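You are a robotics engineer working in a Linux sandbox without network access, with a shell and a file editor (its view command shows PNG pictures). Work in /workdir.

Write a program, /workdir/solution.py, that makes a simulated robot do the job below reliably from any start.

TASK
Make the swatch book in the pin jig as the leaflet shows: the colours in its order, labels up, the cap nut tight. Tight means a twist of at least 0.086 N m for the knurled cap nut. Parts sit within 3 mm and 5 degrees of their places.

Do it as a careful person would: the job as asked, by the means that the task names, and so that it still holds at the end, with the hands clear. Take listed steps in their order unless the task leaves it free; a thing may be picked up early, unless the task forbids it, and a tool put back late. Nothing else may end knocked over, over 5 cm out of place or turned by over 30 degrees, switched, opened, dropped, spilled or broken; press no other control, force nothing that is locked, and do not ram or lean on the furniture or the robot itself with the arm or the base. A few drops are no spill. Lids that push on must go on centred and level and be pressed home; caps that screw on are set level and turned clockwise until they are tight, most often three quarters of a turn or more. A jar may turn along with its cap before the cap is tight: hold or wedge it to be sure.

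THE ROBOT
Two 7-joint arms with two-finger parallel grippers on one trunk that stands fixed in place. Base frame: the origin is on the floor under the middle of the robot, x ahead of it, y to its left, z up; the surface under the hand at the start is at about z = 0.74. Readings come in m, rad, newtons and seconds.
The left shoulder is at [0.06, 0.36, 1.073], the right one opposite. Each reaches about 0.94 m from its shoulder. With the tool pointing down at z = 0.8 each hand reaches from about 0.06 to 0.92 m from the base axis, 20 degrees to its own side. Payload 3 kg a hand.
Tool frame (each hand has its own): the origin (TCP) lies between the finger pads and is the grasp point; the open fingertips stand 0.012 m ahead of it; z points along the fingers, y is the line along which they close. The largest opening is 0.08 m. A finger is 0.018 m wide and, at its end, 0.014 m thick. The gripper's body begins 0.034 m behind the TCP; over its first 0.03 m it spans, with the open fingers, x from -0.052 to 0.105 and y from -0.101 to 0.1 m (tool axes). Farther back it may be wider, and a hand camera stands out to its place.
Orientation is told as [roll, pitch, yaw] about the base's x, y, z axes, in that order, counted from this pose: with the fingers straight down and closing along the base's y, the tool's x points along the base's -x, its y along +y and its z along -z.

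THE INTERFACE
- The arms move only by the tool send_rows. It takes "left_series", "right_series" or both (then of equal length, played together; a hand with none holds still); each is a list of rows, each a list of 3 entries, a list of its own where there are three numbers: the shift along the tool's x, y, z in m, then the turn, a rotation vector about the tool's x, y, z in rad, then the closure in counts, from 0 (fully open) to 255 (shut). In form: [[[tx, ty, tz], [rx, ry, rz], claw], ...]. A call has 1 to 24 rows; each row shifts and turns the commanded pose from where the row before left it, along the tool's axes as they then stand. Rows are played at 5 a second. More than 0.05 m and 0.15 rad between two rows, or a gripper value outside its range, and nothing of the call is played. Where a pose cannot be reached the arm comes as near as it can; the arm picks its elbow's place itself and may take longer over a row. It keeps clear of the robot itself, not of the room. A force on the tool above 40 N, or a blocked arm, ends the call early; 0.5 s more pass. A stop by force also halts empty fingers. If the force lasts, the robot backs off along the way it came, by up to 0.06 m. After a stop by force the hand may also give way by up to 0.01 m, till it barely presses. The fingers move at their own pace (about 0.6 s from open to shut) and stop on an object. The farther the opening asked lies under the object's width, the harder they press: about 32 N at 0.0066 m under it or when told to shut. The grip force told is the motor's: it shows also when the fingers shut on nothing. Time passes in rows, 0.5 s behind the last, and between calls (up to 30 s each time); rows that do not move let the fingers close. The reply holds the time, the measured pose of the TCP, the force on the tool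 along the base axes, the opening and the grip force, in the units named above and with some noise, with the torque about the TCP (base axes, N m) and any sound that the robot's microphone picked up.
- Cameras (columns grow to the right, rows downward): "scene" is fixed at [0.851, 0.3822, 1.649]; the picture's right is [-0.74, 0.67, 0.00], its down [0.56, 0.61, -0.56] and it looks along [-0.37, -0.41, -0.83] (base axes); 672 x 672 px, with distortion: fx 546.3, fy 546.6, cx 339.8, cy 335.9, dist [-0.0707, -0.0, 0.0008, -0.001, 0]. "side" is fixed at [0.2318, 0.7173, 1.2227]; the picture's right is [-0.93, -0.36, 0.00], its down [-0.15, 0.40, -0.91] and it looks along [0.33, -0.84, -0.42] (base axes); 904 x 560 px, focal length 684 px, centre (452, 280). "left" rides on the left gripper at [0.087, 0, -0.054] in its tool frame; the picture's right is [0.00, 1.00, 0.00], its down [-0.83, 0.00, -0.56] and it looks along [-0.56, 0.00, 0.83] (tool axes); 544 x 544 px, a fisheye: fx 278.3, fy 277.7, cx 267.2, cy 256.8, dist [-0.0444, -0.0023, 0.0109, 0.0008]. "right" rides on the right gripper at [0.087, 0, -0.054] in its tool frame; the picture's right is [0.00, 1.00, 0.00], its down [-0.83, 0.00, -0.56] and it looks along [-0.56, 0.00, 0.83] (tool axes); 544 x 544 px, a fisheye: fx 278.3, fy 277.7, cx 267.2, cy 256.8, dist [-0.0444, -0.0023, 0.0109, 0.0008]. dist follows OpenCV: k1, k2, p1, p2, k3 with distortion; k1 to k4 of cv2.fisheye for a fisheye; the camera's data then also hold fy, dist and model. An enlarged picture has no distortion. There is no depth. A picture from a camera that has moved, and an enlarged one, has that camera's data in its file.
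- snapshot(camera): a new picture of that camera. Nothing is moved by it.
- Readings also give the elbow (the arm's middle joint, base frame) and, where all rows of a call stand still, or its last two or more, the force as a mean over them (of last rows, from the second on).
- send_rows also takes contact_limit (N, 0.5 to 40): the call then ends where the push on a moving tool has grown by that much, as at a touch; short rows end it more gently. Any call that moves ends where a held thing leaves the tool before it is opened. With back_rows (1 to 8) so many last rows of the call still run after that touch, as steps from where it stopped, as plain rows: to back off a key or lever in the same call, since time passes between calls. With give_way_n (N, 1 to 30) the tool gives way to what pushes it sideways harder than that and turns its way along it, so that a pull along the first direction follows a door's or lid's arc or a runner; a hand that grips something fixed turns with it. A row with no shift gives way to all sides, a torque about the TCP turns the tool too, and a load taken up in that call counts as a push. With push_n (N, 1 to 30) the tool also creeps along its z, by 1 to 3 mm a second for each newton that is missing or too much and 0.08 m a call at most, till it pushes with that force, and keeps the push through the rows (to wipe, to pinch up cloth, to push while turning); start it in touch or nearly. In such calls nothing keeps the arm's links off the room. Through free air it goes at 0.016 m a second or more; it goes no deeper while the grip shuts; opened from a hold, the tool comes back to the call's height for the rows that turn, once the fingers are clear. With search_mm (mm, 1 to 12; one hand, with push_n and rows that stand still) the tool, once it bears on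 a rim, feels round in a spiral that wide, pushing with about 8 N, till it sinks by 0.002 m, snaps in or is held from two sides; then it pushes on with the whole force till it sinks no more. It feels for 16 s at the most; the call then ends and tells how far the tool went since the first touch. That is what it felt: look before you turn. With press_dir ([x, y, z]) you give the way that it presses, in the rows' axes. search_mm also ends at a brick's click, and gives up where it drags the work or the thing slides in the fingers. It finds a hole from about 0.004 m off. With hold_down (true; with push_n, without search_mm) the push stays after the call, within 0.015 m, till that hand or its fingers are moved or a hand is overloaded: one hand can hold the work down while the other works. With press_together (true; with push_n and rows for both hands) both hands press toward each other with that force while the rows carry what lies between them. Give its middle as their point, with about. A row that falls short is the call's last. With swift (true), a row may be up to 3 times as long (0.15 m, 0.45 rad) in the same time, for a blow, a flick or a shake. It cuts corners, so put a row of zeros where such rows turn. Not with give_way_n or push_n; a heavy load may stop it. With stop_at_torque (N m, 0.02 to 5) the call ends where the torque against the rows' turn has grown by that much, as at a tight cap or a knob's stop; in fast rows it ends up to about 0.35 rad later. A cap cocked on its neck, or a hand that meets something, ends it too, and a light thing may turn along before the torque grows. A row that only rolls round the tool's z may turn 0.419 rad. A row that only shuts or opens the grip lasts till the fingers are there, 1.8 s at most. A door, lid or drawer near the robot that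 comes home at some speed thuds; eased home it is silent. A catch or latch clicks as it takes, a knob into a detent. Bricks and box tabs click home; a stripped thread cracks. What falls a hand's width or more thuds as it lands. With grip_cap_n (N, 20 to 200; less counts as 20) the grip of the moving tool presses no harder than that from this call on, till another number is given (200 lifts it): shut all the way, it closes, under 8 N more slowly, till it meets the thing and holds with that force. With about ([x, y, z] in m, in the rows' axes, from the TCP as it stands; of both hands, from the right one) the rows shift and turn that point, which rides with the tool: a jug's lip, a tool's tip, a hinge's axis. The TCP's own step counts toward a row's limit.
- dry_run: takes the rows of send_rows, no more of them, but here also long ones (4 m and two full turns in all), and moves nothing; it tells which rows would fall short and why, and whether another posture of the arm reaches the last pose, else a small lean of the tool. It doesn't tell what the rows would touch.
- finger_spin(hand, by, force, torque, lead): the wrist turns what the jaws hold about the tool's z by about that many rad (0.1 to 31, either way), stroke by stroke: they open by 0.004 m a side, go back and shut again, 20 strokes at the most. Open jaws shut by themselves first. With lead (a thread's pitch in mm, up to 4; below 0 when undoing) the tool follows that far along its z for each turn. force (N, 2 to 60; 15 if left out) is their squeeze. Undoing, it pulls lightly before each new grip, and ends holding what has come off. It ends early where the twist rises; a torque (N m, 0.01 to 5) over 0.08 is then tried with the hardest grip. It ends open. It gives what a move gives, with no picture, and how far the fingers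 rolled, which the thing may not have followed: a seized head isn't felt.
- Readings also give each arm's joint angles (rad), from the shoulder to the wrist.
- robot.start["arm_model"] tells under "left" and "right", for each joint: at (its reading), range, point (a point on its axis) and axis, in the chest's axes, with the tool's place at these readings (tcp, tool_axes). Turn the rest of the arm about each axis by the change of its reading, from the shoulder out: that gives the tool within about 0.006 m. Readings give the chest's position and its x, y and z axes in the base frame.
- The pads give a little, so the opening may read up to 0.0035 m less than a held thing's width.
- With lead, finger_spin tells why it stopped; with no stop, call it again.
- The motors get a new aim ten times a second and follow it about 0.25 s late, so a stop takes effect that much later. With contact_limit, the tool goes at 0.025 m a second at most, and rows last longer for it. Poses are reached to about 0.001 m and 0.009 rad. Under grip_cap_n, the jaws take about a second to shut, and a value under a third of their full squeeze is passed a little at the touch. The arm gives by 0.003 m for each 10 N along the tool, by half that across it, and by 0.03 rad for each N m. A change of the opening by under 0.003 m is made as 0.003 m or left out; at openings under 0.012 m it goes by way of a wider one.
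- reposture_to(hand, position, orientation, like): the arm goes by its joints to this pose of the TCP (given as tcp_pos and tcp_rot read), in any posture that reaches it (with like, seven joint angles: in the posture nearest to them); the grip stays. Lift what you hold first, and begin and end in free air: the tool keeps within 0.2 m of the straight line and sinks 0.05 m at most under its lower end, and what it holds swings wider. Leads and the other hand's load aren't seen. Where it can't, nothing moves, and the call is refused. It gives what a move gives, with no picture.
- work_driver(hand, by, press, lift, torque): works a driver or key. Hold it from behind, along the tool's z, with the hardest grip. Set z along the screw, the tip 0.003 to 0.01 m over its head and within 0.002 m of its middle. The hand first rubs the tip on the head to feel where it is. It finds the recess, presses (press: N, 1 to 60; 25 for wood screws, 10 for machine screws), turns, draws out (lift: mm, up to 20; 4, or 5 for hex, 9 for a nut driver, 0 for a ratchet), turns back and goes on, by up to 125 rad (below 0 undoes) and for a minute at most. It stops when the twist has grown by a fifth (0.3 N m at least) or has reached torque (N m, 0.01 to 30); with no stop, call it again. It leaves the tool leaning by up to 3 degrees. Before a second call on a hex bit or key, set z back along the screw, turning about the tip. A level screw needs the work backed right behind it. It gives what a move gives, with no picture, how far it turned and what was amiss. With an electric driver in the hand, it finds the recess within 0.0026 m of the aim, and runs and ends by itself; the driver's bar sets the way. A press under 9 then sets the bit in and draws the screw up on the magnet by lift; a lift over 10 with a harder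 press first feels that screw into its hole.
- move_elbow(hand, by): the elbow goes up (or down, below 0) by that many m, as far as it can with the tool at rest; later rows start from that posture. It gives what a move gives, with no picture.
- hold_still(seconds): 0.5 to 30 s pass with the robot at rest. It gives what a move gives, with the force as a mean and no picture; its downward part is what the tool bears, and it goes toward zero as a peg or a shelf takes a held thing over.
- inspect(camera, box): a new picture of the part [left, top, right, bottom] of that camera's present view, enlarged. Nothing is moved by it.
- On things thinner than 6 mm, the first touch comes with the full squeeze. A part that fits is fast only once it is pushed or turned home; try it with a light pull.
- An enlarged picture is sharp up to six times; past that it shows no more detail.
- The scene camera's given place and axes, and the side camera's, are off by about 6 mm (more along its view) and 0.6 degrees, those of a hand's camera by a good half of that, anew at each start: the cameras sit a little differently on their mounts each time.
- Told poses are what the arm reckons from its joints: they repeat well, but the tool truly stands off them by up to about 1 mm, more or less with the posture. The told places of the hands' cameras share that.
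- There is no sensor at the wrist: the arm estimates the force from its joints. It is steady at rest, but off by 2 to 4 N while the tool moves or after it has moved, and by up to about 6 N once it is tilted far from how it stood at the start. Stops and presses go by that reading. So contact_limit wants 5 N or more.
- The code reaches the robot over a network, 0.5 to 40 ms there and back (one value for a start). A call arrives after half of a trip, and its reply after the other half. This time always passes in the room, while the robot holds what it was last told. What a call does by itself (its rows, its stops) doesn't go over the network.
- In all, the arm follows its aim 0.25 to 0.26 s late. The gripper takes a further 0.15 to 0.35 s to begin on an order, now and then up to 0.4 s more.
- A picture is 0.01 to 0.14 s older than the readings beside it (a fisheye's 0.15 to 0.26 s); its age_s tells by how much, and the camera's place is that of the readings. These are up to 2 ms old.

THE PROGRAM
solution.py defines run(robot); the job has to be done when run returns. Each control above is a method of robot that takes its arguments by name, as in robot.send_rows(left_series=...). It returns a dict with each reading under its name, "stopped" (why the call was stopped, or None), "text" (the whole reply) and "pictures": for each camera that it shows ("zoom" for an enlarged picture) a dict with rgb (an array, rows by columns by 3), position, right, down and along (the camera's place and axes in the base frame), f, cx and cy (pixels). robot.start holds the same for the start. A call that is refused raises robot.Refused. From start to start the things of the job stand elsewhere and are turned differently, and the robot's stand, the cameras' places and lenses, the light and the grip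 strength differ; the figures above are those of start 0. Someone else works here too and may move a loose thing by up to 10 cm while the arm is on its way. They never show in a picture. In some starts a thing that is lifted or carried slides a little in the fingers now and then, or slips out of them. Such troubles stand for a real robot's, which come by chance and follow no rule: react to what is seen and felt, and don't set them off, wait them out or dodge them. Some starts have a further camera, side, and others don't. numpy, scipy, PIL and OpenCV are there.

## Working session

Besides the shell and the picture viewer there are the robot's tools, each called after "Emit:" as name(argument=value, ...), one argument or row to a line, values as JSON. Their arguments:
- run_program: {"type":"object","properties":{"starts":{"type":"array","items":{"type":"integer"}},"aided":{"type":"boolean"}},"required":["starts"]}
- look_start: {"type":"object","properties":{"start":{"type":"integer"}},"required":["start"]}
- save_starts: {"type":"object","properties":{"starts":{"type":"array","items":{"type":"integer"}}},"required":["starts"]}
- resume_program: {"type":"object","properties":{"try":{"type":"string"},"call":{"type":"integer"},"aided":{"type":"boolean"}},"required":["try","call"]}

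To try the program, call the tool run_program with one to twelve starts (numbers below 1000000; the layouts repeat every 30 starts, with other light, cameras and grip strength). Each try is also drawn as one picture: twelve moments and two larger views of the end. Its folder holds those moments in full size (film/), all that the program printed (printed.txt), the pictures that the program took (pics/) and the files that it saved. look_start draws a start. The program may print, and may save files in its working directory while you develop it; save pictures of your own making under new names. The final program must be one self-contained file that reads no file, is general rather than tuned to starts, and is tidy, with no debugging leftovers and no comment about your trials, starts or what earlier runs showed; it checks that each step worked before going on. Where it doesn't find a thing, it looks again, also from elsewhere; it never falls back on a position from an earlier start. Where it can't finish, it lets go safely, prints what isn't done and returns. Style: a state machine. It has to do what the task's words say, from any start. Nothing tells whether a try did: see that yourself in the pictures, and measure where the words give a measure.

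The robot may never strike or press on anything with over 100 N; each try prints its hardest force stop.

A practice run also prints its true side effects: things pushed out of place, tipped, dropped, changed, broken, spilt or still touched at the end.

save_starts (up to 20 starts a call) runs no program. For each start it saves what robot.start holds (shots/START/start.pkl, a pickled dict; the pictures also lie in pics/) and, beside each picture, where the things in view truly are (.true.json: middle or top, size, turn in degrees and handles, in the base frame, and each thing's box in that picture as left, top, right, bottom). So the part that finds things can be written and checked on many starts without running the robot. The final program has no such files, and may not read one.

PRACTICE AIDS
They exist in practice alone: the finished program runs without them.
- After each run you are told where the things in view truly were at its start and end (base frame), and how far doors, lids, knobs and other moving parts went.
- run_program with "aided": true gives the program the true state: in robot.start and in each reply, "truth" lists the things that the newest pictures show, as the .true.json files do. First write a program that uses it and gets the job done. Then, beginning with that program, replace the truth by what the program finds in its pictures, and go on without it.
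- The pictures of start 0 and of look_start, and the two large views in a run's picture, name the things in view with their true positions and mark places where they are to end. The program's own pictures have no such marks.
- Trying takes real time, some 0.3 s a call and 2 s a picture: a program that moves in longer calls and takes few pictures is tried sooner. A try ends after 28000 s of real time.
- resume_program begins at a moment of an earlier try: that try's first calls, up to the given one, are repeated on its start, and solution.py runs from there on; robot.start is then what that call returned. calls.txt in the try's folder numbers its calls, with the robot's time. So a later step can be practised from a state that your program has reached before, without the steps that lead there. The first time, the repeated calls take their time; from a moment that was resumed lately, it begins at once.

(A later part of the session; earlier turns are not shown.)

```bash
cd /workdir && cat src/f_job.py
```

```text
# ---------------------------------------------------------------- the job

class Job:
    """The state machine: each state is a method that returns the next state."""

    def __init__(self, robot):
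        self.robot = robot
        self.arms = Arms(robot)
        self.todo = [BACK, *SWATCHES, TITLE, NUT]
        self.layers = 0
        self.jigs = {}          # the jig's pose as each hand reckons it
        self.tall = {}          # boxes round the things that stand near the work
        self.sighted = {}       # the latest fit of each loose part
        self.rack_places = {}
        self.felt = []          # boxes where the fingertips met something unseen
        self.hand = "right"
        self.parked = set()
        self.plan = None
        self.held = None        # the part's pose in the hand
        self.labelled = set()   # the boards that have shown a label
        self.overturned = False
        self.origin = None      # where the part may be put down for a new grip
        self.setbacks = 0
        self.looks = 0

    def run(self):
        state = self.locate_jig
        while state is not None:
            try:
                state = state()
            except (Setback, self.robot.Refused) as trouble:
                print(f"{self.part}: {trouble}")
                self.setbacks += 1
                state = self.recover if self.setbacks <= MOST_SETBACKS else self.finish

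    # ------------------------------------------------------------ what is known

    @property
    def part(self):
        return self.todo[0] if self.todo else NUT

    @property
    def jig(self):
        return self.jigs[self.hand]

    @property
    def seat(self):
        """Where the part is to end; the nut's frame lies in its lower face."""
        if self.part == NUT:
            return self.jig @ pose_at((HOLE_X, 0.0, BED_HEIGHT + self.layers * BOARD_THICKNESS))
        return raised(self.jig, BED_HEIGHT + (self.layers + 1) * BOARD_THICKNESS)

    @property
    def thread_left(self):
        """How far the post stands out of the book."""
        return POST_HEIGHT - (self.layers - 1) * BOARD_THICKNESS

    @property
    def has_part(self):
        return self.arms.holds(self.hand, self.plan.width)

    @property
    def planner(self):
        boards = [block(levelled(fit.pose), BOARD_LENGTH, BOARD_WIDTH)
                  for name, fit in self.sighted.items() if name != self.part]
        rails = [block(place, RAIL_WIDTH, RAIL_PER_BOARD, side * RAIL_X, top=-BOARD_THICKNESS)
                 for place in self.rack_places.values() for side in (-1, 1)]
        plate, cover_rest = block(self.jig, PLATE_LENGTH, PLATE_WIDTH), block(self.jig, *COVER_REST)
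        room = Room(self.tall.values(), [*boards, *jig_boxes(self.jig, self.layers)],
                    [plate, cover_rest, *rails, *self.felt])
        return Planner(self.arms, self.jig, room, self.part, self.seat)

    def is_seated(self, fit, height=0.005):
        ends = np.array([(-HOLE_X, 0.0, 0.0), (HOLE_X, 0.0, 0.0)])
        miss = np.abs(transform(inverse(self.seat) @ fit.pose, ends) - ends).max(axis=0)
        return fit.support > 0.55 and miss[:2].max() < 0.0028 and miss[2] < height

    # ------------------------------------------------------------ moving

    def route(self, hand, goal):
        """Waypoints up, over the free middle of the bench, where the hand turns, and down."""
        start, over_pins = self.arms.aim[hand], self.jig[2, 3] + TALL_PIN_HEIGHT + FINGERTIP
        if np.linalg.norm(turn_between(start, goal)) < 0.2 and np.linalg.norm((goal - start)[:2, 3]) < 0.03:
            if min(start[2, 3], goal[2, 3]) > over_pins:
                return [goal]
        depth = 0.035 if self.held is None else 0.007 - self.held[2, 3] + abs(self.held[2, 1]) * BOARD_WIDTH / 2
        ends = [at_height(pose, max(pose[2, 3], over_pins + depth)) for pose in (start, goal)]
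        return [ends[0], *(inward(end, self.jig) for end in ends), ends[1], goal]

    def park(self, hand):
        if hand not in self.parked:
            x, y, z = self.jigs[hand][:3, 3]
            goal = pose_at((min(x - 0.08, 0.45), y + SIDE[hand] * 0.31, z + 0.26))
            self.arms.raise_elbow(hand)
            self.arms.go(hand, *self.route(hand, goal), stride=0.045, rest=0)
            self.parked.add(hand)

    def travel(self, hand, goal, **options):
        """Takes this hand to the goal, once the other is out of the way."""
        self.park(OTHER[hand])
        self.parked.discard(hand)
        self.hand = hand
        if self.held is None:
            self.arms.raise_elbow(hand)
        self.arms.go(hand, *self.route(hand, goal), **options)

    def rise(self, height):
        self.arms.go(self.hand, raised(self.arms.aim[self.hand], height), stride=0.008, rest=0)

    def let_go(self):
        self.arms.set_jaws(self.hand, self.plan.opening if self.plan else opening_for(BOARD_WIDTH))
        self.held = None
        self.rise(0.02)

    # ------------------------------------------------------------ looking

    def sight(self, view, parts, centre, extent):
        """Notes where the parts lie that show round the centre; tells whether the next one does."""
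        if self.part == NUT:
            fits = (self.see_nut(view, pose, (0.005, 0.005, 0.0002)) for pose in self.nut_poses(view, centre, extent))
            found = next(({NUT: fit} for fit in fits if fit), {})
        else:
            found = find_boards(view, parts, centre, extent, self.sighted)
            if self.setbacks and (self.part not in found or found[self.part].support < 0.8):
                fallen = find_boards(view, [self.part], centre, extent, self.sighted, fallen=True)
                found.update({name: fit for name, fit in fallen.items() if fit.support > 0.8})
        for name, fit in found.items():
            if name == self.part or name not in self.sighted or fit.support > 0.8:
                self.sighted[name] = fit
            if name != BACK and fit.support > 0.8 and abs(fit.pose[2, 3] - RACK_TOP) < 0.006:
                self.rack_places.setdefault(name, at_height(levelled(fit.pose), RACK_TOP))
        return self.part in found

    def nut_poses(self, view, centre, extent):
        """Where the nut may lie: on the bench or, once it has been carried, on the book, a rack or the jig."""
        room, levels = self.planner.room, (self.seat[2, 3], BENCH_Z + RACK_HEIGHT, self.jig[2, 3], BENCH_Z)
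        for z in levels[-1:] if self.origin is None else levels:
            for place in find_nuts(view, centre, extent, z + NUT_HEIGHT / 2):
                hidden = room.obstacles.nearest(np.linspace(place + (0.0, 0.0, 0.007), view.pose[:3, 3], 80)) < 0.001
                if not hidden and room.ground.height(place[None])[0] > z - 0.001:
                    yield pose_at((*place[:2], z))

    def see_nut(self, view, guess, spreads, tilt=0.01):
        """The nut's fit in a close-up of where it is guessed to be; None if it is not there."""
        close_up = self.arms.close_up(self.hand, view, transform(guess, (0.0, 0.0, NUT_HEIGHT / 2)))
        fit = fit_nut(close_up, guess, (*spreads, tilt, tilt, 0.001))
        self.robot._note(f"see_nut {_P(inverse(guess) @ fit.pose)} {fit.support:.2f}")#DEV
        return fit if fit.support > (0.5 if distance(guess, view.pose) < 0.25 else 0.15) else None

    def lies_overturned(self, view):
        """Whether the part is upside down: the nut shows its bore, or a board its label no longer."""
        pose = self.sighted[self.part].pose
        if self.part == NUT:
            return shows_bore(self.arms.close_up(self.hand, view, pose[:3, 3]), pose)
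        if shows_label(self.arms.close_up(self.hand, view, transform(pose, (-0.05, -0.011, 0.0))), pose):
            self.labelled.add(self.part)
            return False
        return self.part in self.labelled

    def survey(self, place):
        """Looks down on the bench from high over a place beside the jig."""
        hand = "left" if place[1] > 0 else "right"
        self.travel(hand, self.arms.leaning_to_reach(hand, pose_at(self.jigs[hand][:3, 3] + (*place, 0.22))))
        view = self.arms.view(hand)
        self.sight(view, self.todo[:-1], view.hand_pose[:2, 3], 0.28)
        return view

    def look_at_jig(self, hand):
        self.travel(hand, self.arms.leaning_to_reach(hand, self.jigs[hand] @ pose_at((GRIP_X, 0.0, 0.095))))
        view = self.arms.view(hand)
        fit = fit_outline(view, PLATE, self.jig, PLATE_BLUE, (0.003, 0.003, 0.001, 0.001, 0.001, 0.02), (8, 4, 3))
        if fit.support > 0.6:
            self.jigs[hand] = at_height(levelled(fit.pose), self.jig[2, 3])
        return view

    def see_held(self):
        """Finds anew how the part lies in the hand; tells the change."""
        if not self.has_part:
            raise Setback("it slipped out of the fingers")
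        view = self.arms.view(self.hand)
        if self.part == NUT:
            fit = self.see_nut(view, view.hand_pose @ self.held, (0.001, 0.001, 0.004), tilt=0.15)
        else:
            fit = fit_held_board(view, self.held, self.sighted[self.part].colour)
        if fit is None:
            raise Setback("it does not show between the fingers")
        before, self.held = self.held, inverse(view.hand_pose) @ fit.pose
        return inverse(before) @ self.held

    def nut_on_post(self):
        """The nut's pose if it sits level on the post, else None."""
        fit = self.see_nut(self.look_at_jig(self.hand), raised(self.seat, 0.003), (0.0005, 0.002, 0.005))
        if fit is None or np.linalg.norm((fit.pose - self.seat)[:2, 3]) > 0.003:
            return None
        return levelled(fit.pose) if -0.002 < (fit.pose - self.seat)[2, 3] < self.thread_left + 0.002 else None

    # ------------------------------------------------------------ states: getting to know the bench

    def locate_jig(self):
        for hand, shift in itertools.product(HANDS, ((0, 0, 0), (0.08, 0, 0.03), (-0.12, 0, 0), (0.04, 0, -0.03))):
            self.arms.go(hand, shifted(self.arms.aim[hand], shift))
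            fit = find_jig(self.arms.view(hand))
            if fit is not None:
                self.jigs = dict.fromkeys(HANDS, at_height(levelled(fit.pose), BENCH_Z + PLATE_THICKNESS))
                return self.calibrate_cameras
        raise Setback("the jig was not found")

    def calibrate_cameras(self):
        for hand in HANDS:
            side, views = SIDE[hand], []
            for yaw in (0.9 * side, -1.3 * side, 0.0):
                self.travel(hand, self.jigs[hand] @ pose_at((0.0, 0.0, 0.1 + 0.01 * self.setbacks), yaw, -0.1))
                views.append(self.arms.view(hand))
            result = calibrate(views, self.jig)
            if result is None:
                raise Setback(f"the {hand} camera's views of the jig do not agree")
            self.arms.mount[hand], self.jigs[hand] = result
            self.arms.balance[hand] = np.mean([view.balance for view in views], axis=0)
            self.look_at_jig(hand)
            standing, end = bench_limits(self.survey((-0.05, 0.25 * side)), self.jig, side, self.sighted.values())
            outward = pose_at((*self.jig[:2, 3], BENCH_Z), np.pi / 2 * side)
            self.tall[hand, "things"] = outward, (min(standing - 0.005, 1.0), 2.0), (-1.0, 1.0), (0.0, 1.0)
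            self.tall[hand, "beyond"] = outward, (end, 2.0), (-1.0, 1.0), (0.22, 1.0)
        return self.read_leaflet

    def read_leaflet(self):
        for x, y in ((0.05, -0.03), (0.02, 0.05), (0.08, -0.1)):
            self.travel("right", pose_at(self.jig[:3, 3] + (x, y, 0.34), pitch=-0.35))
            view = self.arms.view("right")
            leaflet = find_leaflet(view, self.jig)
            order = read_order(view, leaflet) if leaflet else None
            if order:
                self.tall["leaflet"] = block(leaflet.pose, LEAFLET_HEIGHT + 0.06, LEAFLET_WIDTH + 0.01, top=0.002)
                self.todo = [BACK, *order, TITLE, NUT]
                return self.next_part
        raise Setback("the leaflet could not be read")

    # ------------------------------------------------------------ states: fetching a part

    def next_part(self):
        self.setbacks = self.looks = 0
        self.origin, self.felt = None, []
        return self.approach if self.part in self.sighted else self.search

    def search(self):
        last = self.sighted.pop(self.part, None)
        near = LOOKOUTS[0] if last is None else last.pose[:2, 3] - self.jig[:2, 3]
        for place in sorted(LOOKOUTS, key=lambda place: np.linalg.norm(place - near)):
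            self.survey(place)
            if self.part in self.sighted:
                return self.approach
        raise Setback("it was not found")

    def make_plan(self):
        """Plans a grip on the part, or else a shove to where it can be gripped."""
        planner, fit = self.planner, self.sighted[self.part]
        is_board = self.part not in (BACK, NUT)
        resting = planner.room.resting(fit.pose) if is_board else levelled(fit.pose)
        if distance(resting, fit.pose) < 0.004 and tilt_of(inverse(resting) @ fit.pose) < 0.04:
            fit.pose = resting
        self.plan = planner.grip(fit.pose, self.origin is not None)
        if self.plan is None and is_board and tilt_of(fit.pose) < 0.7:
            self.plan = planner.shove(fit.pose, self.origin is not None)
        self.robot._note(f"plan {_P(inverse(self.jig) @ fit.pose)} " + (f"{self.plan.hand} {_P(self.plan.pose)} {self.plan.cost:.1f} {self.plan.way}" if self.plan else "NONE"))#DEV

    def approach(self):
        """Looks at the part from close above, until it lies where the hand expects it."""
        self.looks += 1
        if self.looks > MOST_LOOKS:
            raise Setback("it could not be brought within a grip")
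        if self.part != NUT and self.is_seated(self.sighted[self.part], height=POST_HEIGHT):
            if transform(inverse(self.seat) @ self.sighted[self.part].pose, (HOLE_X, 0.0, 0.0))[2] < self.thread_left:
                return self.check_board
        for hand in filter(self.arms.is_wound_up, HANDS):
            self.travel(hand, self.jig @ pose_at((-0.1, 0.0, 0.2)))
            self.arms.unwind(hand)
        self.make_plan()
        before = self.sighted[self.part].pose
        if self.plan is None:
            hand = "left" if before[1, 3] > self.jig[1, 3] else "right"
            self.travel(hand, inward(pose_at((*before[:2, 3], self.jig[2, 3] + 0.1)), self.jig))
        else:
            self.arms.jaws[self.plan.hand] = self.plan.opening
            self.travel(self.plan.hand, raised(before @ self.plan.pose, LOOK_HEIGHT))
        view = self.arms.view(self.hand)
        if not self.sight(view, [self.part], before[:2, 3], 0.18):
            return self.search
        if distance(before, self.sighted[self.part].pose) > 0.012:
            return self.approach
        self.make_plan()
        if self.plan is None:
            raise Setback("there is no room to grip it")
        if self.plan.hand != self.hand:
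            return self.approach
        self.overturned = self.part != BACK and self.lies_overturned(view)
        return self.pick if self.plan.way is None else self.shove

    def reach_down(self):
        """Lowers the hand to its planned pose, the last of the way by feel; tells whether it got there."""
        hand, arms = self.hand, self.arms
        goal = self.sighted[self.part].pose @ self.plan.pose
        arms.jaws[hand] = self.plan.opening
        arms.raise_elbow(hand)
        near = raised(goal, 0.05 if self.setbacks else 0.022)
        arms.go(hand, *self.route(hand, raised(goal, LOOK_HEIGHT)), near, stride=0.02, rest=1)
        arms.move(hand, goal, stride=0.003, rest=1, contact_limit=7)
        return distance(arms.pose(hand), goal) < (0.004 if self.part == NUT else 0.008)

    def missed(self):
        """Notes that something is in the fingers' way here."""
        under_fingers = raised(levelled(self.arms.pose(self.hand)), -0.002)
        self.felt += [block(under_fingers, 0.004, 0.004, y=side * (self.plan.opening / 2 + 0.007)) for side in (-1, 1)]
        return Setback("the fingers did not get at it")

    def shove(self):
        hand, arms, plan, fit = self.hand, self.arms, self.plan, self.sighted[self.part]
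        if not self.reach_down():
            raise self.missed()
        feel = {"contact_limit": 10}
        if plan.on_top:
            feel = arms.pressing_down(hand, 7)
            arms.move(hand, rest=6, **feel)
        arms.move(hand, shifted(arms.aim[hand], plan.way), stride=0.005, **feel)
        self.rise(0.03)
        fit.pose = self.planner.room.resting(shifted(fit.pose, plan.way))
        return self.approach

    def close_on_part(self, hand):
        """Grips brass as firmly as it can, and a board as gently."""
        squeeze, cap = (0.012, 200) if self.part in (BACK, NUT) else (0.006, 20)
        self.arms.set_jaws(hand, max(self.plan.width - squeeze, 0.0), grip_cap_n=cap)

    def pick(self):
        pose = self.sighted[self.part].pose
        if self.part == NUT and self.overturned:
            self.plan.pose = at_height(self.plan.pose, NUT_HEIGHT + FINGERTIP - 0.004)
        if self.reach_down():
            self.close_on_part(self.hand)
        if not self.has_part:
            raise self.missed()
        self.held = inverse(self.arms.pose(self.hand)) @ pose
        if self.plan.width == BOARD_THICKNESS:
            self.held = pose_at((self.held[0, 3], 0.0, -np.hypot(*self.held[1:3, 3])),
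                                roll=np.copysign(np.pi / 2, self.held[2, 1]))
        if self.part == NUT:
            self.held[1, 3] = 0.0
            self.origin = self.seat @ pose_at((-0.03, 0.0, 0.0))
        elif self.origin is None:
            self.origin = pose
        self.rise(0.02)
        return self.carry

    def carry(self):
        if self.overturned and abs(self.held[2, 1]) < 0.15:
            return self.turn_over
        if not self.planner.fits_jig(self.hand, self.held):
            return self.put_down
        return self.place_nut if self.part == NUT else self.align

    def turn_over(self):
        """Hands the part to the other hand, which meets it from the far side: the nut tip to tip, a board beside."""
        giver, taker, arms, away = self.hand, OTHER[self.hand], self.arms, pose_at((0.0, 0.0, 0.06))
        meeting = pose_at((0.5, self.jig[1, 3] + 0.05, self.jig[2, 3] + 0.25), roll=-SIDE[giver] * np.pi / 2)
        self.travel(giver, levelled(meeting))
        arms.go(giver, meeting)
        self.see_held()
        if self.part == NUT:
            grip = pose_at((0.0, 0.0, -2 * FINGERTIP - 0.0003), roll=np.pi)
        else:
            grip = self.held @ pose_at((np.copysign(0.024, self.held[0, 3]), 0.0, -0.007), roll=np.pi)
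        upright = self.held @ pose_at((0.0, 0.0, NUT_HEIGHT if self.part == NUT else -BOARD_THICKNESS), roll=np.pi)
        goal, arms.jaws[taker] = arms.pose(giver) @ grip, self.plan.opening
        self.parked.clear()
        arms.go(taker, goal @ away @ away, goal @ away)
        if arms.move(taker, goal, stride=0.004, contact_limit=10):
            self.close_on_part(taker)
        if arms.holds(taker, self.plan.width):
            self.hand, self.held, self.overturned = taker, inverse(grip) @ upright, False
        free = OTHER[self.hand]
        arms.set_jaws(free, self.plan.opening)
        arms.go(free, arms.aim[free] @ away @ away, stride=0.015)
        self.park(free)
        arms.go(self.hand, levelled(arms.aim[self.hand]))
        return self.put_down

    # ------------------------------------------------------------ states: laying a board in

    def with_part_at(self, place):
        return self.planner.holding(self.hand, self.held, place)

    def align(self):
        self.travel(self.hand, self.with_part_at(raised(self.jig, TALL_PIN_HEIGHT + 0.0145)), stride=0.03)
        self.see_held()
        return self.lower if self.planner.fits_jig(self.hand, self.held) else self.put_down

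    def lower(self):
        hand, arms = self.hand, self.arms
        over = self.with_part_at(raised(self.jig, TALL_PIN_HEIGHT + BOARD_THICKNESS + 0.003))
        arms.go(hand, over, stride=0.005, rest=1)
        arms.settle(hand, over)
        arms.move(hand, raised(arms.aim[hand], -0.009), stride=0.002, contact_limit=8)
        shift = np.linalg.norm(transform(self.see_held(), BOARD.points) - BOARD.points, axis=1).max()
        if shift > 0.004 or arms.pose(hand)[2, 3] > over[2, 3] - 0.006:
            raise Setback("it caught on the post or a pin")
        down = self.with_part_at(raised(self.seat, 0.0015))
        # The joints' friction can pass for a touch, so one early stop does not count.
        for _ in range(2):
            if distance(arms.pose(hand), down) > 0.004:
                arms.move(hand, down, stride=0.003, rest=1, contact_limit=8)
        self.let_go()
        return self.check_board

    def check_board(self):
        for presses_left in (2, 1, 0):
            view = self.look_at_jig(self.hand)
            fits = [fit_outline(view, BOARD, self.seat @ pose_at((0.0, 0.0, 0.06 * slope), pitch=-slope),
                                self.sighted[self.part].colour, (0.003, 0.003, 0.003, 0.03, 0.03, 0.03))
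                    for slope in (0.0, 0.1, 0.2)]
            fit = self.sighted[self.part] = max(fits, key=lambda fit: round(fit.support, 1))
            self.robot._note(f"check {_P(inverse(self.seat) @ fit.pose)} {fit.support:.2f}")#DEV
            if self.is_seated(fit):
                break
            if not presses_left or not self.is_seated(fit, height=POST_HEIGHT):
                raise Setback("it does not lie flat in the jig")
            self.press_down(fit.pose)
        self.sighted.pop(self.todo.pop(0))
        self.layers += 1
        return self.next_part

    def press_down(self, pose):
        """Frees a board that has jammed on the post, with a fingertip at each side of it."""
        hand, arms = self.hand, self.arms
        fingertips = self.arms.leaning_to_reach(hand, self.seat @ pose_at((HOLE_X, 0.0, FINGERTIP)))
        arms.jaws[hand] = 0.016
        self.travel(hand, at_height(fingertips, transform(pose, (HOLE_X, 0.0, FINGERTIP + 0.008))[2]))
        arms.move(hand, fingertips, stride=0.002, contact_limit=10)
        self.rise(0.02)

    # ------------------------------------------------------------ states: the cap nut

    def place_nut(self):
        """Feels the nut onto the post's tip and lets go, so that it settles level on the thread."""
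        hand, arms, tip = self.hand, self.arms, raised(self.seat, self.thread_left)
        self.travel(hand, raised(self.with_part_at(tip), 0.014))
        expected = self.held
        change = self.see_held()
        if tilt_of(change) > 0.12:
            return self.put_down
        self.held = expected @ pose_at(change[:3, 3])
        over = raised(self.with_part_at(tip), 0.003)
        arms.go(hand, over, stride=0.004, rest=1)
        arms.settle(hand, over, 0.0006)
        arms.move(hand, rest=10, search_mm=4, **arms.pressing_down(hand, 6))
        if arms.pose(hand)[2, 3] > over[2, 3] - 0.0035:
            raise Setback("it did not find the post")
        self.let_go()
        return self.screw_down

    def reach_round_nut(self):
        """Sets the open fingers round the nut on the post."""
        hand, arms, nut = self.hand, self.arms, self.nut_on_post()
        if nut is None:
            raise Setback("it is not on the post")
        goal = at_height(nut, max(nut[2, 3] - 0.001, self.seat[2, 3]) + NUT_GRIP_HEIGHT) @ pose_at(yaw=1.2)
        self.travel(hand, raised(goal, 0.025))
        arms.go(hand, goal, stride=0.005)
        arms.settle(hand, goal)

    def screw_down(self):
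        for _ in range(5):
            self.reach_round_nut()
            if self.arms.spin(self.hand, 15.0, SNUG_TORQUE, THREAD_PITCH):
                return self.tighten
        raise Setback("it does not come down on the title cover")

    def tighten(self):
        """Twists the nut until the wrist feels the torque; a weak grip slips, and has to do with less."""
        for torque in TIGHT_TORQUES:
            self.reach_round_nut()
            if self.arms.spin(self.hand, 2.5, torque, 0.0):
                return self.check_nut
        raise Setback("it does not get tight")

    def check_nut(self):
        nut = self.nut_on_post()
        if nut is None or nut[2, 3] > self.seat[2, 3] + 0.003:
            raise Setback("it is not screwed home")
        self.todo.pop(0)
        return self.finish

    def finish(self):
        """Leaves with the hands empty and clear, whether the book is done or not."""
        steps = [self.put_down if self.has_part else self.let_go] if self.held is not None else []
        for step in [*steps, *(partial(self.park, hand) for hand in self.jigs)]:
            with suppress(Setback, self.robot.Refused):
                step()
        print("Not done: " + ", ".join(self.todo) if self.todo else "The swatch book is done.")

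    # ------------------------------------------------------------ states: setbacks

    def recover(self):
        self.looks = 0
        if "leaflet" not in self.tall:
            return self.locate_jig
        if self.held is not None:
            if self.has_part:
                return self.carry if self.setbacks % 2 else self.put_down
            self.sighted[self.part].pose = self.arms.pose(self.hand) @ self.held
        self.let_go()
        return self.screw_down if self.part == NUT and self.nut_on_post() is not None else self.search

    def put_down(self):
        """Lays the part on a free place, to take it anew; one that hangs aslant is left to tip over flat."""
        hand, planner, roll = self.hand, self.planner, 0.8 * np.arcsin(np.clip(self.held[2, 1], -1.0, 1.0))
        hinge = pose_at((0.0, -np.sign(roll) * BOARD_WIDTH / 2, 0.0))
        aslant = hinge @ pose_at(roll=roll) @ inverse(hinge)
        places = [self.origin]
        if self.part not in (BACK, NUT):
            places += [place for name, place in self.rack_places.items() if name not in self.todo]
        place = min(places, key=lambda place: distance(place, self.arms.pose(hand)) + planner.tightness(
            hand, raised(self.with_part_at(place @ aslant), 0.005), self.plan.width, self.plan.opening))
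        self.travel(hand, raised(self.with_part_at(place @ aslant), 0.02))
        self.arms.move(hand, self.with_part_at(place @ aslant), stride=0.002, rest=1, contact_limit=7)
        self.let_go()
        self.sighted[self.part].pose = place
        return self.approach


def run(robot):
    Job(robot).run()
```

```bash
cd /workdir && cat src/e_room.py src/d_arms.py
```

```text
# ---------------------------------------------------------------- the room

class Boxes:
    """Boxes, each given as a pose and its two ends along each of that pose's axes."""

    def __init__(self, boxes):
        self.axes = np.hstack([pose[:3, :3] for pose, *_ in boxes])
        origins = np.array([pose[:3, 3] @ pose[:3, :3] for pose, *_ in boxes])
        self.low, self.high = np.sort([box[1:] for box in boxes]).transpose(2, 0, 1) + origins
        self.corners = np.array([transform(pose, list(itertools.product(*ends))) for pose, *ends in boxes])

    def _beyond(self, clouds):
        """For each cloud of points, box and axis: how far the whole cloud lies beyond a face."""
        local = (clouds.reshape(-1, 3) @ self.axes).reshape(*clouds.shape[:2], -1, 3)
        return np.maximum(self.low - local.max(axis=1), local.min(axis=1) - self.high)

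    def gap(self, others, pose):
        """The least gap to the other boxes, which are given in the frame of this pose."""
        there = self._beyond(transform(pose, others.corners)).max(axis=2)
        back = others._beyond(transform(inverse(pose), self.corners)).max(axis=2)
        return float(np.maximum(there, back.T).min())

    def nearest(self, points):
        return float(self._beyond(points[:, None]).max(axis=2).min())

    def height(self, points):
        """The highest top of a level box at each of these places."""
        inside = self._beyond(points[:, None])[..., :2].max(axis=2) < 0.0
        return np.where(inside, self.corners[..., 2].max(axis=1), BENCH_Z).max(axis=1)


@lru_cache(maxsize=None)
def hand_boxes(closed, opening):
    """The hand's body, camera and wrist, and the room that its fingers close through."""
    spans = [((-0.023, 0.023), (-0.101, 0.101), (0.034, 0.1)),
             ((-0.035, 0.052), (-0.101, 0.101), (0.054, 0.1)),
             ((-0.11, 0.0), (-0.035, 0.035), (0.048, 0.1)),
             ((-0.065, 0.065), (-0.065, 0.065), (0.1, 0.3))]
    spans += [((-0.009, 0.009), (side * closed / 2, side * (opening / 2 + thickness)), heights)
              for side in (-1, 1) for thickness, heights in ((0.014, (-FINGERTIP, 0.005)), (0.028, (0.005, 0.034)))]
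    return Boxes([(np.eye(4), *span) for span in spans])


def block(pose, length, width, x=0.0, y=0.0, top=0.0):
    """A box that reaches from this top down into the bench."""
    return pose, (x - length / 2, x + length / 2), (y - width / 2, y + width / 2), (-0.2, top)


def jig_boxes(jig, layers):
    """The jig's pins, and as much of the book as there is."""
    boxes = [block(jig, BOARD_LENGTH, BOARD_WIDTH, top=BED_HEIGHT + layers * BOARD_THICKNESS)]
    for side in (-1, 1):
        boxes += [block(jig, 0.008, 0.008, -PIN_X, side * PIN_Y, TALL_PIN_HEIGHT),
                  block(jig, 0.008, 0.008, PIN_X, side * PIN_Y, SHORT_PIN_HEIGHT),
                  block(jig, 0.008, 0.008, side * END_PIN_X, 0.0, SHORT_PIN_HEIGHT)]
    if layers:
        boxes.append(block(jig, 0.006, 0.006, HOLE_X, 0.0, BED_HEIGHT + BOARD_THICKNESS + POST_HEIGHT))
    return boxes


class Room:
    """What is round a part: tall things, things that must not be touched, and ledges that fingertips may rest on."""

    UNDERSIDE = grid(np.linspace(-0.061, 0.061, 26), np.linspace(-0.025, 0.025, 11), -BOARD_THICKNESS).reshape(-1, 3)

    def __init__(self, tall, things, ledges):
        ledges = [block(pose_at((0.0, 0.0, BENCH_Z)), 4.0, 4.0), *ledges]
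        self.tall, self.ground = Boxes(tall), Boxes([*things, *ledges])
        self.obstacles = Boxes([*tall, *things, *((raised(pose, -0.006), *ends) for pose, *ends in ledges)])

    def clearance(self, pose, closed, opening):
        """The least gap round a hand; only its fingers may go lower than the racks."""
        hand = hand_boxes(closed, opening)
        return min(transform(pose, hand.corners[:4])[..., 2].min() - RACK_TOP, self.obstacles.gap(hand, pose))

    def resting(self, pose):
        """How a board comes to lie that is let down from this pose."""
        level, points = at_height(levelled(pose), 0.0), transform(pose, self.UNDERSIDE)
        heights = self.ground.height(points)
        heights[heights > points[:, 2] + 0.005] = BENCH_Z
        places = np.c_[transform(inverse(level), points)[:, :2], np.ones(len(points))]
        along, across, z = linprog((0.0, 0.0, 1.0), -places, -heights, bounds=(None, None)).x
        return level @ pose_at((0.0, 0.0, z + BOARD_THICKNESS), 0.0, -np.arctan(along), np.arctan(across))

    def stops(self, pose):
        """Whether a board in this pose has run into something."""
        points = transform(pose, self.UNDERSIDE * (0.96, 0.9, 1.0))
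        step_up = np.max(self.ground.height(points) - points[:, 2])
        return step_up > 0.002 + 0.005 * tilt_of(pose) or self.tall.nearest(points) < 0.01


# ---------------------------------------------------------------- planning

@dataclass
class Plan:
    """A hand's pose in the part's frame, its opening, and how awkward that is.

    A grip tells the width that the fingers close on, a shove the way that they then go.
    """
    hand: str
    pose: np.ndarray
    opening: float
    cost: float
    width: float = 0.0
    way: np.ndarray = None
    on_top: bool = False


class Planner:
    """Finds ways to take hold of one part."""

    def __init__(self, arms, jig, room, part, seat):
        self.arms, self.jig, self.room, self.part, self.seat = arms, jig, room, part, seat

    def can_reach(self, hand, pose):
        across = SIDE[hand] * (self.jig[1, 3] - pose[1, 3])
        return (across < 0.1 and 0.005 < self.arms.reach_to_spare(hand, pose) < 0.522
                and abs(self.arms.wrist_turn(hand, pose)) < 2.85)

    def holding(self, hand, held, place):
        """The hand's pose that has the part at this place; the round nut may face any way."""
        if self.part != NUT:
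            return place @ inverse(held)
        poses = [place @ pose_at(yaw=yaw_of(held) + turn) @ inverse(held) for turn in (0.0, np.pi / 2)]
        return next((pose for pose in poses if self.can_reach(hand, pose)), poses[0])

    def tightness(self, hand, pose, closed, opening):
        """The cost of going out and down to this pose, infinite where the room or the reach does not do."""
        above, room = raised(pose, LOOK_HEIGHT), 0.005
        if not (self.can_reach(hand, pose) and self.can_reach(hand, above)):
            return np.inf
        for stop in (pose, above, (above + inward(above, self.jig)) / 2):
            room = min(room, self.room.clearance(stop, closed, opening))
            if room < (-0.003 if self.part in (BACK, NUT) else 0.0015):
                return np.inf
        stretched = max(0.0, 0.014 - self.arms.reach_to_spare(hand, pose))
        folded = max(0.0, self.arms.reach_to_spare(hand, above) - 0.485)
        return 500.0 * (0.005 - room) + 100.0 * (stretched + folded)

    def fits_jig(self, hand, held):
        """Whether the part can be put in as it is held, with the fingers clear of the pins."""
        pose = self.holding(hand, held, self.seat)
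        along = transform(inverse(self.jig) @ pose, (0.0, 0.0, -FINGERTIP / 2))[0]
        between_pins = abs(along) < 0.026 and tilt_of(pose) < 0.4 and abs(pose[2, 1]) < 0.08
        return self.can_reach(hand, pose) and (between_pins or self.part in (BACK, NUT))

    def grip(self, pose, may_regrip):
        """The least awkward grip on the part where it lies, or None."""
        side, best = np.clip((pose[1, 3] - self.jig[1, 3] - 0.03) / 0.1, -1.0, 1.0), None
        plans = [Plan(hand, grip, opening_for(width), cost + 0.3 * (1.0 - side * SIDE[hand]), width)
                 for hand in HANDS for grip, width, cost in grips_on(self.part, round(pose[2, 1], 1))]
        for plan in sorted(plans, key=lambda plan: plan.cost):
            bound = best.cost if best else np.inf
            if plan.cost >= bound:
                break
            plan.cost += self.tightness(plan.hand, pose @ plan.pose, plan.width, plan.opening)
            if plan.cost < bound and not self.fits_jig(plan.hand, inverse(plan.pose)):
                plan.cost += 1.0 if may_regrip else np.inf
            if plan.cost < bound:
                best = plan
        return best

    def shove(self, pose, may_regrip):
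        """The shortest shove that brings a board to where it is easy to grip, or None."""
        best = None
        for step in sorted(circle(0.008, count=8) @ levelled(pose)[:3, :3].T,
                           key=lambda step: step[1] * (pose[1, 3] - self.jig[1, 3]) - 0.08 * step[0]):
            place, costs = self.room.resting(pose), [6.0, 6.0]
            for count in range(1, 17):
                place = shifted(place, step)
                off_bench = step[0] < -0.004 and place[0, 3] < self.jig[0, 3] + BENCH_FRONT + BOARD_LENGTH / 2
                if off_bench or self.room.stops(place) or best and 0.25 * count > best.cost:
                    break
                place = self.room.resting(place)
                grip = self.grip(place, may_regrip)
                costs.append(min(grip.cost, 5.0) if grip else 6.0)
                for plan in self.stances(pose, place) if grip else ():
                    plan.cost += 0.25 * count + 0.4 * np.mean(costs[-3:])
                    best = min(best or plan, plan, key=lambda plan: plan.cost)
            if best and best.cost < 3.5:
                break
        return best

    def stances(self, start, end):
        """The ways to shove a board from one pose to another: with the fingertips on it, or behind an edge."""
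        way = (end - start)[:3, 3] * (1, 1, 0)
        back = -np.round(way @ levelled(start)[:3, :3] / np.linalg.norm(way))
        # On the bench a board clings as much as to the fingertips, and follows them only in part.
        clinging = 3.0 * (transform(start, BOARD.points)[:, 2].min() < BENCH_Z + 0.006)
        spots = []
        for aside in (0.0, -0.008, 0.008, -0.015, 0.015):
            spots.append((transform(start, (0.0, aside, 0.003)), True, clinging + 20.0 * abs(aside)))
            if np.abs(back).sum() == 1:
                edge = back * (BOARD_LENGTH / 2, BOARD_WIDTH / 2, 0.0) + aside * back[[1, 0, 2]] - (0.0, 0.0, 0.003)
                spots.append((transform(start, edge) + levelled(start)[:3, :3] @ (back * (0.026, 0.013, 0.0)),
                              False, 100.0 * abs(aside)))
        for (spot, on_top, cost), hand, turn, lean in itertools.product(spots, HANDS, (-np.pi / 2, np.pi / 2),
                                                                        (0.0, -0.2, 0.3, 0.5)):
            opening = 0.05 if on_top and max(tilt_of(start), tilt_of(end)) < 0.03 else 0.016
            pose = pose_at(spot, yaw_of(start) + turn, lean) @ pose_at((0.0, 0.0, FINGERTIP + 0.01 * abs(lean)))
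            cost += 8.0 * abs(lean) + 0.1 * abs(self.arms.wrist_turn(hand, pose))
            shift = (end - start)[:3, 3] if on_top else way
            cost += max(self.tightness(hand, shifted(pose, share * shift), opening, opening) for share in (0, 0.5, 1))
            if cost < np.inf:
                yield Plan(hand, inverse(start) @ pose, opening, cost, way=way, on_top=on_top)


def inward(pose, jig):
    """The nearest pose over the free middle of the bench."""
    reach = pose[:2, 3] - jig[:2, 3]
    return shifted(pose, (*(np.clip(reach, (-0.3, -0.25), (0.05, 0.25)) - reach), 0.0))


def opening_for(width):
    return max(width + 0.014, 0.02)


@lru_cache(maxsize=None)
def grips_on(part, side_slope):
    """Hand poses, the widths that they close on, and their costs.

    The nut is taken by its rim, the back cover by its post, and a board across its long edges or,
    if it stands on one of them, by its faces.
    """
    if part == NUT:
        return [(pose_at((0.0, 0.0, 0.005 + 0.008 * abs(lean)), turn, lean) @ pose_at((0.0, 0.0, 0.0085)),
                 2 * NUT_RADIUS, 0.1 * abs(turn) + 3.0 * abs(lean))
                for turn in np.radians(np.arange(-180, 180, 15)) for lean in NUT_LEANS]
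    if part == BACK:
        return [(pose_at((HOLE_X, 0.0, 0.03), turn, lean) @ pose_at((-0.002, 0.0, 0.0)),
                 2 * POST_RADIUS, 0.5 * abs(turn) + 3.0 * abs(lean))
                for turn in np.radians(np.arange(-90, 91, 15)) for lean in (*LEANS, 0.15, 0.3)]
    up, xs = np.sign(side_slope), np.clip(np.arange(-6, 7) * GRIP_X / 2, -0.053, 0.053)
    if abs(side_slope) > 0.65:
        return [(pose_at((x, up * (BOARD_WIDTH / 2 - 0.003), -BOARD_THICKNESS / 2), roll=up * (roll - np.pi / 2))
                 @ pose_at((0.0, 0.0, z), pitch=lean), BOARD_THICKNESS, 15.0 * abs(x) + 100.0 * z + 3.0 * (roll - lean))
                for x in xs for z in (0.0, 0.007) for lean in LEANS for roll in (0.0, 0.25, 0.5)]
    return [(pose_at(roll=-up * roll) @ pose_at((x, 0.0, z - roll * BOARD_WIDTH / 2), pitch=lean), BOARD_WIDTH,
             15.0 * abs(GRIP_X - x) + 100.0 * (z - 0.005) + 3.0 * abs(lean) + 2.0 * roll)
            for x in xs for z in (0.005, 0.007) for lean in (*LEANS, 0.1, 0.2)
            for roll in (0.0, 0.1, 0.2, 0.3) if roll <= abs(side_slope)]

# ---------------------------------------------------------------- arms

class Setback(Exception):
    """A step did not work out, but may be tried again."""


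class Arms:
    """Moves the hands.  A hand's pose is the identity with the fingers down, closing along y."""

    TO_TOOL = np.array([-1.0, 1.0, -1.0])
    FULL_OPENING, WRIST_HEIGHT = 0.08, 0.207

    def __init__(self, robot):
        self.robot = robot
        self.reading = robot.start
        self.model = robot.start["arm_model"]
        self.chest = np.array(robot.start["chest position"])
        self.aim = {hand: self.pose(hand) for hand in HANDS}
        self.jaws = {hand: self.FULL_OPENING for hand in HANDS}
        self.mount = {hand: inverse(self.pose(hand)) @ camera_pose(robot.start["pictures"][hand])
                      for hand in HANDS}
        self.balance = {hand: None for hand in HANDS}

    def pose(self, hand):
        return pose_at(self.reading[hand + "_tcp_pos"], *self.reading[hand + "_tcp_rot"][::-1])

    def opening(self, hand):
        return self.reading[hand + "_gripper_width"]

    def holds(self, hand, width):
        return (max(width - 0.0035, 0.0008) < self.opening(hand) < width + 0.002
                and self.reading[hand + "_grip_force"] > 3.0)

    def view(self, hand):
        picture = self.robot.snapshot(camera=hand)["pictures"][hand]
        return View(picture, self.pose(hand), self.opening(hand), self.mount[hand], self.balance[hand])

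    def close_up(self, hand, view, point):
        """Enlarges the part of the hand's present view that lies round this point."""
        middle = np.clip(view.project(point), 50, np.array(view.open.shape[::-1]) - 50)
        box = [round(value) for value in (*(middle - 50), *(middle + 50))]
        return CloseUp(self.robot.inspect(camera=hand, box=box)["pictures"]["zoom"], view)

    def shoulder(self, hand):
        return self.chest + self.model[hand]["point"][0]

    def reach_to_spare(self, hand, pose):
        """How much farther from the shoulder the wrist could go than this pose needs."""
        arm = transform(pose, (0.0, 0.0, self.WRIST_HEIGHT)) - self.shoulder(hand)
        along = arm @ pose[:3, 2]
        return 0.712 - np.hypot(along, np.sqrt(arm @ arm - along ** 2) - 0.088)

    def leaning_to_reach(self, hand, pose):
        poses = [pose @ pose_at(pitch=lean) for lean in LEANS]
        return next((pose for pose in poses if self.reach_to_spare(hand, pose) > 0.012), poses[-1])

    def wrist_turn(self, hand, pose):
        """About how far this pose turns the last joint from the middle of its range."""
        return (yaw_of(pose) - self._middle_yaw(hand, pose) + np.pi) % (2 * np.pi) - np.pi

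    def _middle_yaw(self, hand, pose):
        arm = pose[:3, 3] - self.shoulder(hand)
        model = self.model[hand]
        return np.arctan2(arm[1], arm[0]) + np.sign(model["axis"][-1][2]) * np.mean(model["range"][-1])

    def _between(self, hand, start, end, stride):
        """Poses from start to end, turning the way round that the wrist allows."""
        yaws = [self._middle_yaw(hand, pose) + self.wrist_turn(hand, pose) for pose in (start, end)]
        leans = [pose_at(yaw=-yaw) @ pose for yaw, pose in zip(yaws, (start, end))]
        lean = turn_between(*leans)
        turn = abs(yaws[1] - yaws[0]) + np.linalg.norm(lean)
        count = int(np.ceil(max(distance(start, end) / stride, turn / 0.14) - 1e-6))
        for share in np.linspace(0.0, 1.0, count + 1)[1:]:
            pose = (pose_at(yaw=yaws[0] + share * (yaws[1] - yaws[0])) @ leans[0]
                    @ nudge([0, 0, 0, *(share * lean)]))
            pose[:3, 3] = start[:3, 3] + share * (end[:3, 3] - start[:3, 3])
            yield pose

    def _row(self, hand, start, end):
        shift = transform(inverse(start), end[:3, 3])
        closure = round(255 * (1.0 - self.jaws[hand] / self.FULL_OPENING))
        return [(shift * self.TO_TOOL).tolist(), (turn_between(start, end) * self.TO_TOOL).tolist(), closure]

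    def move(self, hand, *goals, stride=0.035, rest=2, **options):
        """Goes through the goals and rests there; tells whether the hand arrived."""
        poses = [self.aim[hand]]
        for goal in goals:
            poses += self._between(hand, poses[-1], goal, stride)
        poses += [poses[-1]] * rest
        for first in range(0, len(poses) - 1, 24):
            part = poses[first:first + 25]
            rows = [self._row(hand, start, end) for start, end in zip(part, part[1:])]
            self.reading = self.robot.send_rows(**{hand + "_series": rows}, **options)
            if not self._follow(hand, part[-1]):
                return False
        return True

    def _follow(self, hand, goal):
        """Keeps track of the commanded pose, which the rows count from."""
        pose = self.pose(hand)
        turn = turn_between(goal, pose)
        arrived = (not self.reading["stopped"] and distance(goal, pose) < 0.004
                   and np.linalg.norm(turn) < 0.04)
        drift = np.r_[transform(inverse(goal), pose[:3, 3]), turn]
        self.aim[hand] = goal @ nudge(0.25 * drift) if arrived else pose
        if self.reading["stopped"]:
            self.aim[OTHER[hand]] = self.pose(OTHER[hand])
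        return arrived

    def go(self, hand, *goals, **options):
        if self.move(hand, *goals, **options):
            return
        if "left the tool" in (self.reading["stopped"] or ""):
            raise Setback("it slipped out of the fingers")
        nearly = not self.reading["stopped"] and distance(self.pose(hand), goals[-1]) < 0.015
        if not (nearly and self.move(hand, goals[-1])):
            raise Setback(f"the {hand} hand did not get to where it was sent")

    def settle(self, hand, goal, tolerance=0.00035):
        """Works the hand toward the goal, for the joints stop a little short or beyond."""
        for _ in range(6):
            pose = self.pose(hand)
            miss = goal[:3, 3] - pose[:3, 3]
            if np.linalg.norm(miss[:2]) < tolerance:
                return
            self.move(hand, shifted(self.aim[hand], 0.6 * miss), rest=1)

    def raise_elbow(self, hand):
        """Brings the elbow back over the arm if it has swung out, where it could meet the room."""
        forward = transform(self.pose(hand), (0.0, 0.0, self.WRIST_HEIGHT)) - self.shoulder(hand)
        sideways = np.cross(forward, (0.0, 0.0, 1.0)) / np.linalg.norm(forward[:2])
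        if abs((self.reading[hand + "_elbow"] - self.shoulder(hand)) @ sideways) > 0.05:
            with suppress(self.robot.Refused):
                self.reading = self.robot.move_elbow(hand=hand, by=0.3)
                self.aim[hand] = self.pose(hand)

    def is_wound_up(self, hand):
        """Whether the upper arm or the forearm has turned far round its own length."""
        return np.abs(self.reading[hand + "_joint angles"])[[2, 4]].max() > 1.4

    def unwind(self, hand):
        self.reading = self.robot.reposture_to(
            hand=hand, position=self.reading[hand + "_tcp_pos"], orientation=self.reading[hand + "_tcp_rot"],
            like=self.robot.start[hand + "_joint angles"])
        self.aim[hand] = self.pose(hand)

    def pressing_down(self, hand, force):
        """The options that make a move press straight down."""
        return {"push_n": force, "press_dir": (-self.aim[hand][2, :3] * self.TO_TOOL).tolist()}

    def set_jaws(self, hand, opening, **options):
        self.jaws[hand] = opening
        self.move(hand, rest=3, **options)

    def spin(self, hand, by, torque, pitch):
        """Turns what is between the fingers clockwise; tells whether the twist rose to the torque."""
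        self.reading = self.robot.finger_spin(hand=hand, by=by, force=15, torque=torque, lead=1000 * pitch)
        self.aim[hand], self.jaws[hand] = self.pose(hand), self.opening(hand)
        why = self.reading["stopped"] or ""
        if "nothing" in why:
            raise Setback("the fingers lost it")
        return "twist" in why
```

```bash
cd /workdir && ls runs/045_start149 && cat tt.sh && grep -n "plan" runs/045_start149/*trace* 2>/dev/null | head -5; ls runs/045_start149/* | head -30
```

```text
calls.txt
film
film.png
log.pkl
pics
printed.txt
solution.py
states.pkl
trace.txt
# tt.sh run from to [width]
sed -n "/^$2 /,/^$3 /p" runs/$1/trace.txt | grep -v "snap\|insp" | sed -E "s/ t=[0-9.]+//; s/, /,/g; s/; the commanded pose.*//; s/ \['(cap nut|[a-z ]+)'\]//" | cut -c1-${4:-260}
42:  # plan [-79.3, -199.8, 10.4] rpy[0.0, 0.0, 56.9] right [46.5, 0.0, 30.0] rpy[0.0, 0.0, 0.0] 0.0 None
46:  # plan [-80.0, -199.4, 11.0] rpy[0.0, 0.0, 56.7] right [46.5, 0.0, 30.0] rpy[0.0, 0.0, 0.0] 0.0 None
73:  # plan [-102.4, 185.5, 8.4] rpy[0.0, 0.0, 1.4] left [19.0, 0.0, 5.0] rpy[0.0, -4.0, 0.0] 0.2 None
78:  # plan [-101.3, 186.4, 8.4] rpy[0.0, 0.0, 1.3] left [0.0, 0.0, 5.0] rpy[0.0, 0.0, 0.0] 0.3 None
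106:  # plan [-100.6, -278.9, 8.3] rpy[-3.3, -0.6, -2.5] right [19.0, 0.0, 5.0] rpy[0.0, 0.0, 0.0] 0.0 None
runs/045_start149/calls.txt
runs/045_start149/film.png
runs/045_start149/log.pkl
runs/045_start149/printed.txt
runs/045_start149/solution.py
runs/045_start149/states.pkl
runs/045_start149/trace.txt

runs/045_start149/film:
00_0s.png
01_51s.png
02_78s.png
03_121s.png
04_172s.png
05_214s.png
06_298s.png
07_370s.png
08_510s.png
09_705s.png
10_819s.png
11_973s.png

runs/045_start149/pics:
000_left.json
000_left.png
000_right.json
000_right.png
000_scene.json
000_scene.png
000_side.json
```

```bash
cd /workdir && sh tt.sh 045_start149 215 480 200 | grep "# plan\|SB\|check" | cut -c1-200
```

```text
  # plan [53.8,189.4,8.4] rpy[0.0,0.0,2.2] left [9.5,0.0,5.0] rpy[0.0,0.0,0.0] 0.1 None
  # plan [53.3,189.1,8.4] rpy[0.0,0.0,1.9] left [9.5,0.0,5.0] rpy[0.0,0.0,0.0] 0.1 None
  # plan [-100.6,103.6,8.4] rpy[0.0,0.0,0.8] left [9.5,0.0,5.0] rpy[0.0,0.0,0.0] 0.2 None
  # plan [-101.0,103.7,8.4] rpy[0.0,0.0,0.6] left [9.5,0.0,5.0] rpy[0.0,0.0,0.0] 0.2 None
  # plan [-100.6,103.6,8.4] rpy[0.0,0.0,0.8] left [9.5,0.0,5.0] rpy[0.0,0.0,0.0] 0.2 None
  # plan [-100.5,103.3,8.4] rpy[0.0,0.0,1.1] left [9.5,0.0,5.0] rpy[0.0,0.0,0.0] 0.2 None
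  # plan [-100.6,103.6,8.4] rpy[0.0,0.0,0.8] left [9.5,0.0,5.0] rpy[0.0,0.0,0.0] 0.2 None
  # plan [-100.4,103.3,8.4] rpy[0.0,0.0,1.0] left [9.5,0.0,5.0] rpy[0.0,0.0,0.0] 0.2 None
  # plan [-100.6,103.6,8.4] rpy[0.0,0.0,0.8] left [9.5,0.0,5.0] rpy[0.0,0.0,0.0] 0.2 None
  # plan [-100.5,103.3,8.4] rpy[0.0,0.0,1.0] left [9.5,0.0,5.0] rpy[0.0,0.0,0.0] 0.2 None
  # plan [-100.6,103.6,8.4] rpy[0.0,0.0,0.8] left [9.5,0.0,5.0] rpy[0.0,0.0,0.0] 0.2 None
  # plan [-100.6,103.9,8.4] rpy[0.0,0.0,0.6] left [9.5,0.0,5.0] rpy[0.0,0.0,0.0] 0.2 None
  # plan [-100.8,102.6,8.4] rpy[0.0,0.0,0.4] left [9.5,0.0,5.0] rpy[0.0,0.0,0.0] 0.2 None
  # plan [-100.7,103.0,8.4] rpy[0.0,0.0,0.6] left [9.5,0.0,5.0] rpy[0.0,0.0,0.0] 0.2 None
  # plan [-100.6,103.6,8.4] rpy[0.0,0.0,0.8] left [9.5,0.0,5.0] rpy[0.0,0.0,0.0] 0.2 None
  # plan [-100.7,103.5,8.4] rpy[0.0,0.0,1.0] left [9.5,0.0,5.0] rpy[0.0,0.0,0.0] 0.2 None
  # == check_board
  # check [0.8,1.0,1.1] rpy[0.1,0.4,0.3] 0.99
  # plan [-102.9,268.1,8.4] rpy[0.0,0.0,1.6] left [9.5,0.0,5.0] rpy[0.0,0.0,0.0] 0.1 None
  # plan [-103.6,267.9,8.4] rpy[0.0,0.0,1.7] left [9.5,0.0,5.0] rpy[0.0,0.0,0.0] 0.1 None
  # == check_board
  # check [-0.3,-0.0,1.1] rpy[-0.1,0.4,0.2] 0.98
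  # plan [-94.5,-198.3,8.4] rpy[0.0,0.0,-2.9] right [19.0,0.0,5.0] rpy[0.0,0.0,0.0] 0.0 None
  # plan [-95.2,-197.8,8.4] rpy[0.0,0.0,-3.1] right [19.0,0.0,5.0] rpy[0.0,0.0,0.0] 0.0 None
  # == check_board
  # check [-0.1,-0.0,1.0] rpy[-0.1,0.1,-0.2] 0.95
  # plan [54.3,267.7,8.4] rpy[0.0,0.0,1.4] left [9.5,0.0,5.0] rpy[0.0,0.0,0.0] 0.1 None
  # plan [51.9,272.5,8.4] rpy[0.0,0.0,0.4] left [9.5,0.0,5.0] rpy[0.0,0.0,0.0] 0.1 None
  # plan [-100.6,103.5,8.4] rpy[0.0,0.0,0.9] left [9.5,0.0,5.0] rpy[0.0,0.0,0.0] 0.2 None
  # plan [-100.2,103.2,8.4] rpy[0.0,0.0,1.3] left [9.5,0.0,5.0] rpy[0.0,0.0,0.0] 0.2 None
  # plan [-100.6,103.5,8.4] rpy[0.0,0.0,0.9] left [9.5,0.0,5.0] rpy[0.0,0.0,0.0] 0.2 None
  # plan [-100.8,102.9,8.4] rpy[0.0,0.0,0.9] left [9.5,0.0,5.0] rpy[0.0,0.0,0.0] 0.2 None
  # plan [-100.6,103.5,8.4] rpy[0.0,0.0,0.9] left [9.5,0.0,5.0] rpy[0.0,0.0,0.0] 0.2 None
  # plan [-100.6,102.7,8.4] rpy[0.0,0.0,0.8] left [9.5,0.0,5.0] rpy[0.0,0.0,0.0] 0.2 None
  # plan [-100.6,103.5,8.4] rpy[0.0,0.0,0.9] left [9.5,0.0,5.0] rpy[0.0,0.0,0.0] 0.2 None
  # plan [-100.5,103.1,8.4] rpy[0.0,0.0,0.8] left [9.5,0.0,5.0] rpy[0.0,0.0,0.0] 0.2 None
  # plan [-100.6,103.5,8.4] rpy[0.0,0.0,0.9] left [9.5,0.0,5.0] rpy[0.0,0.0,0.0] 0.2 None
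  # plan [-100.7,102.9,8.4] rpy[0.0,0.0,1.0] left [9.5,0.0,5.0] rpy[0.0,0.0,0.0] 0.2 None
  # plan [-100.6,103.5,8.4] rpy[0.0,0.0,0.9] left [9.5,0.0,5.0] rpy[0.0,0.0,0.0] 0.2 None
  # plan [-100.8,103.0,8.4] rpy[0.0,0.0,0.7] left [9.5,0.0,5.0] rpy[0.0,0.0,0.0] 0.2 None
  # == check_board
  # check [0.3,-0.3,0.9] rpy[-0.1,0.0,-0.1] 0.98
  # plan [64.8,-123.4,8.4] rpy[0.0,0.0,-3.9] right [19.0,0.0,5.0] rpy[0.0,0.0,0.0] 0.0 None
  # plan [64.5,-122.7,8.4] rpy[0.0,0.0,-2.9] right [19.0,0.0,5.0] rpy[0.0,0.0,0.0] 0.0 None
```

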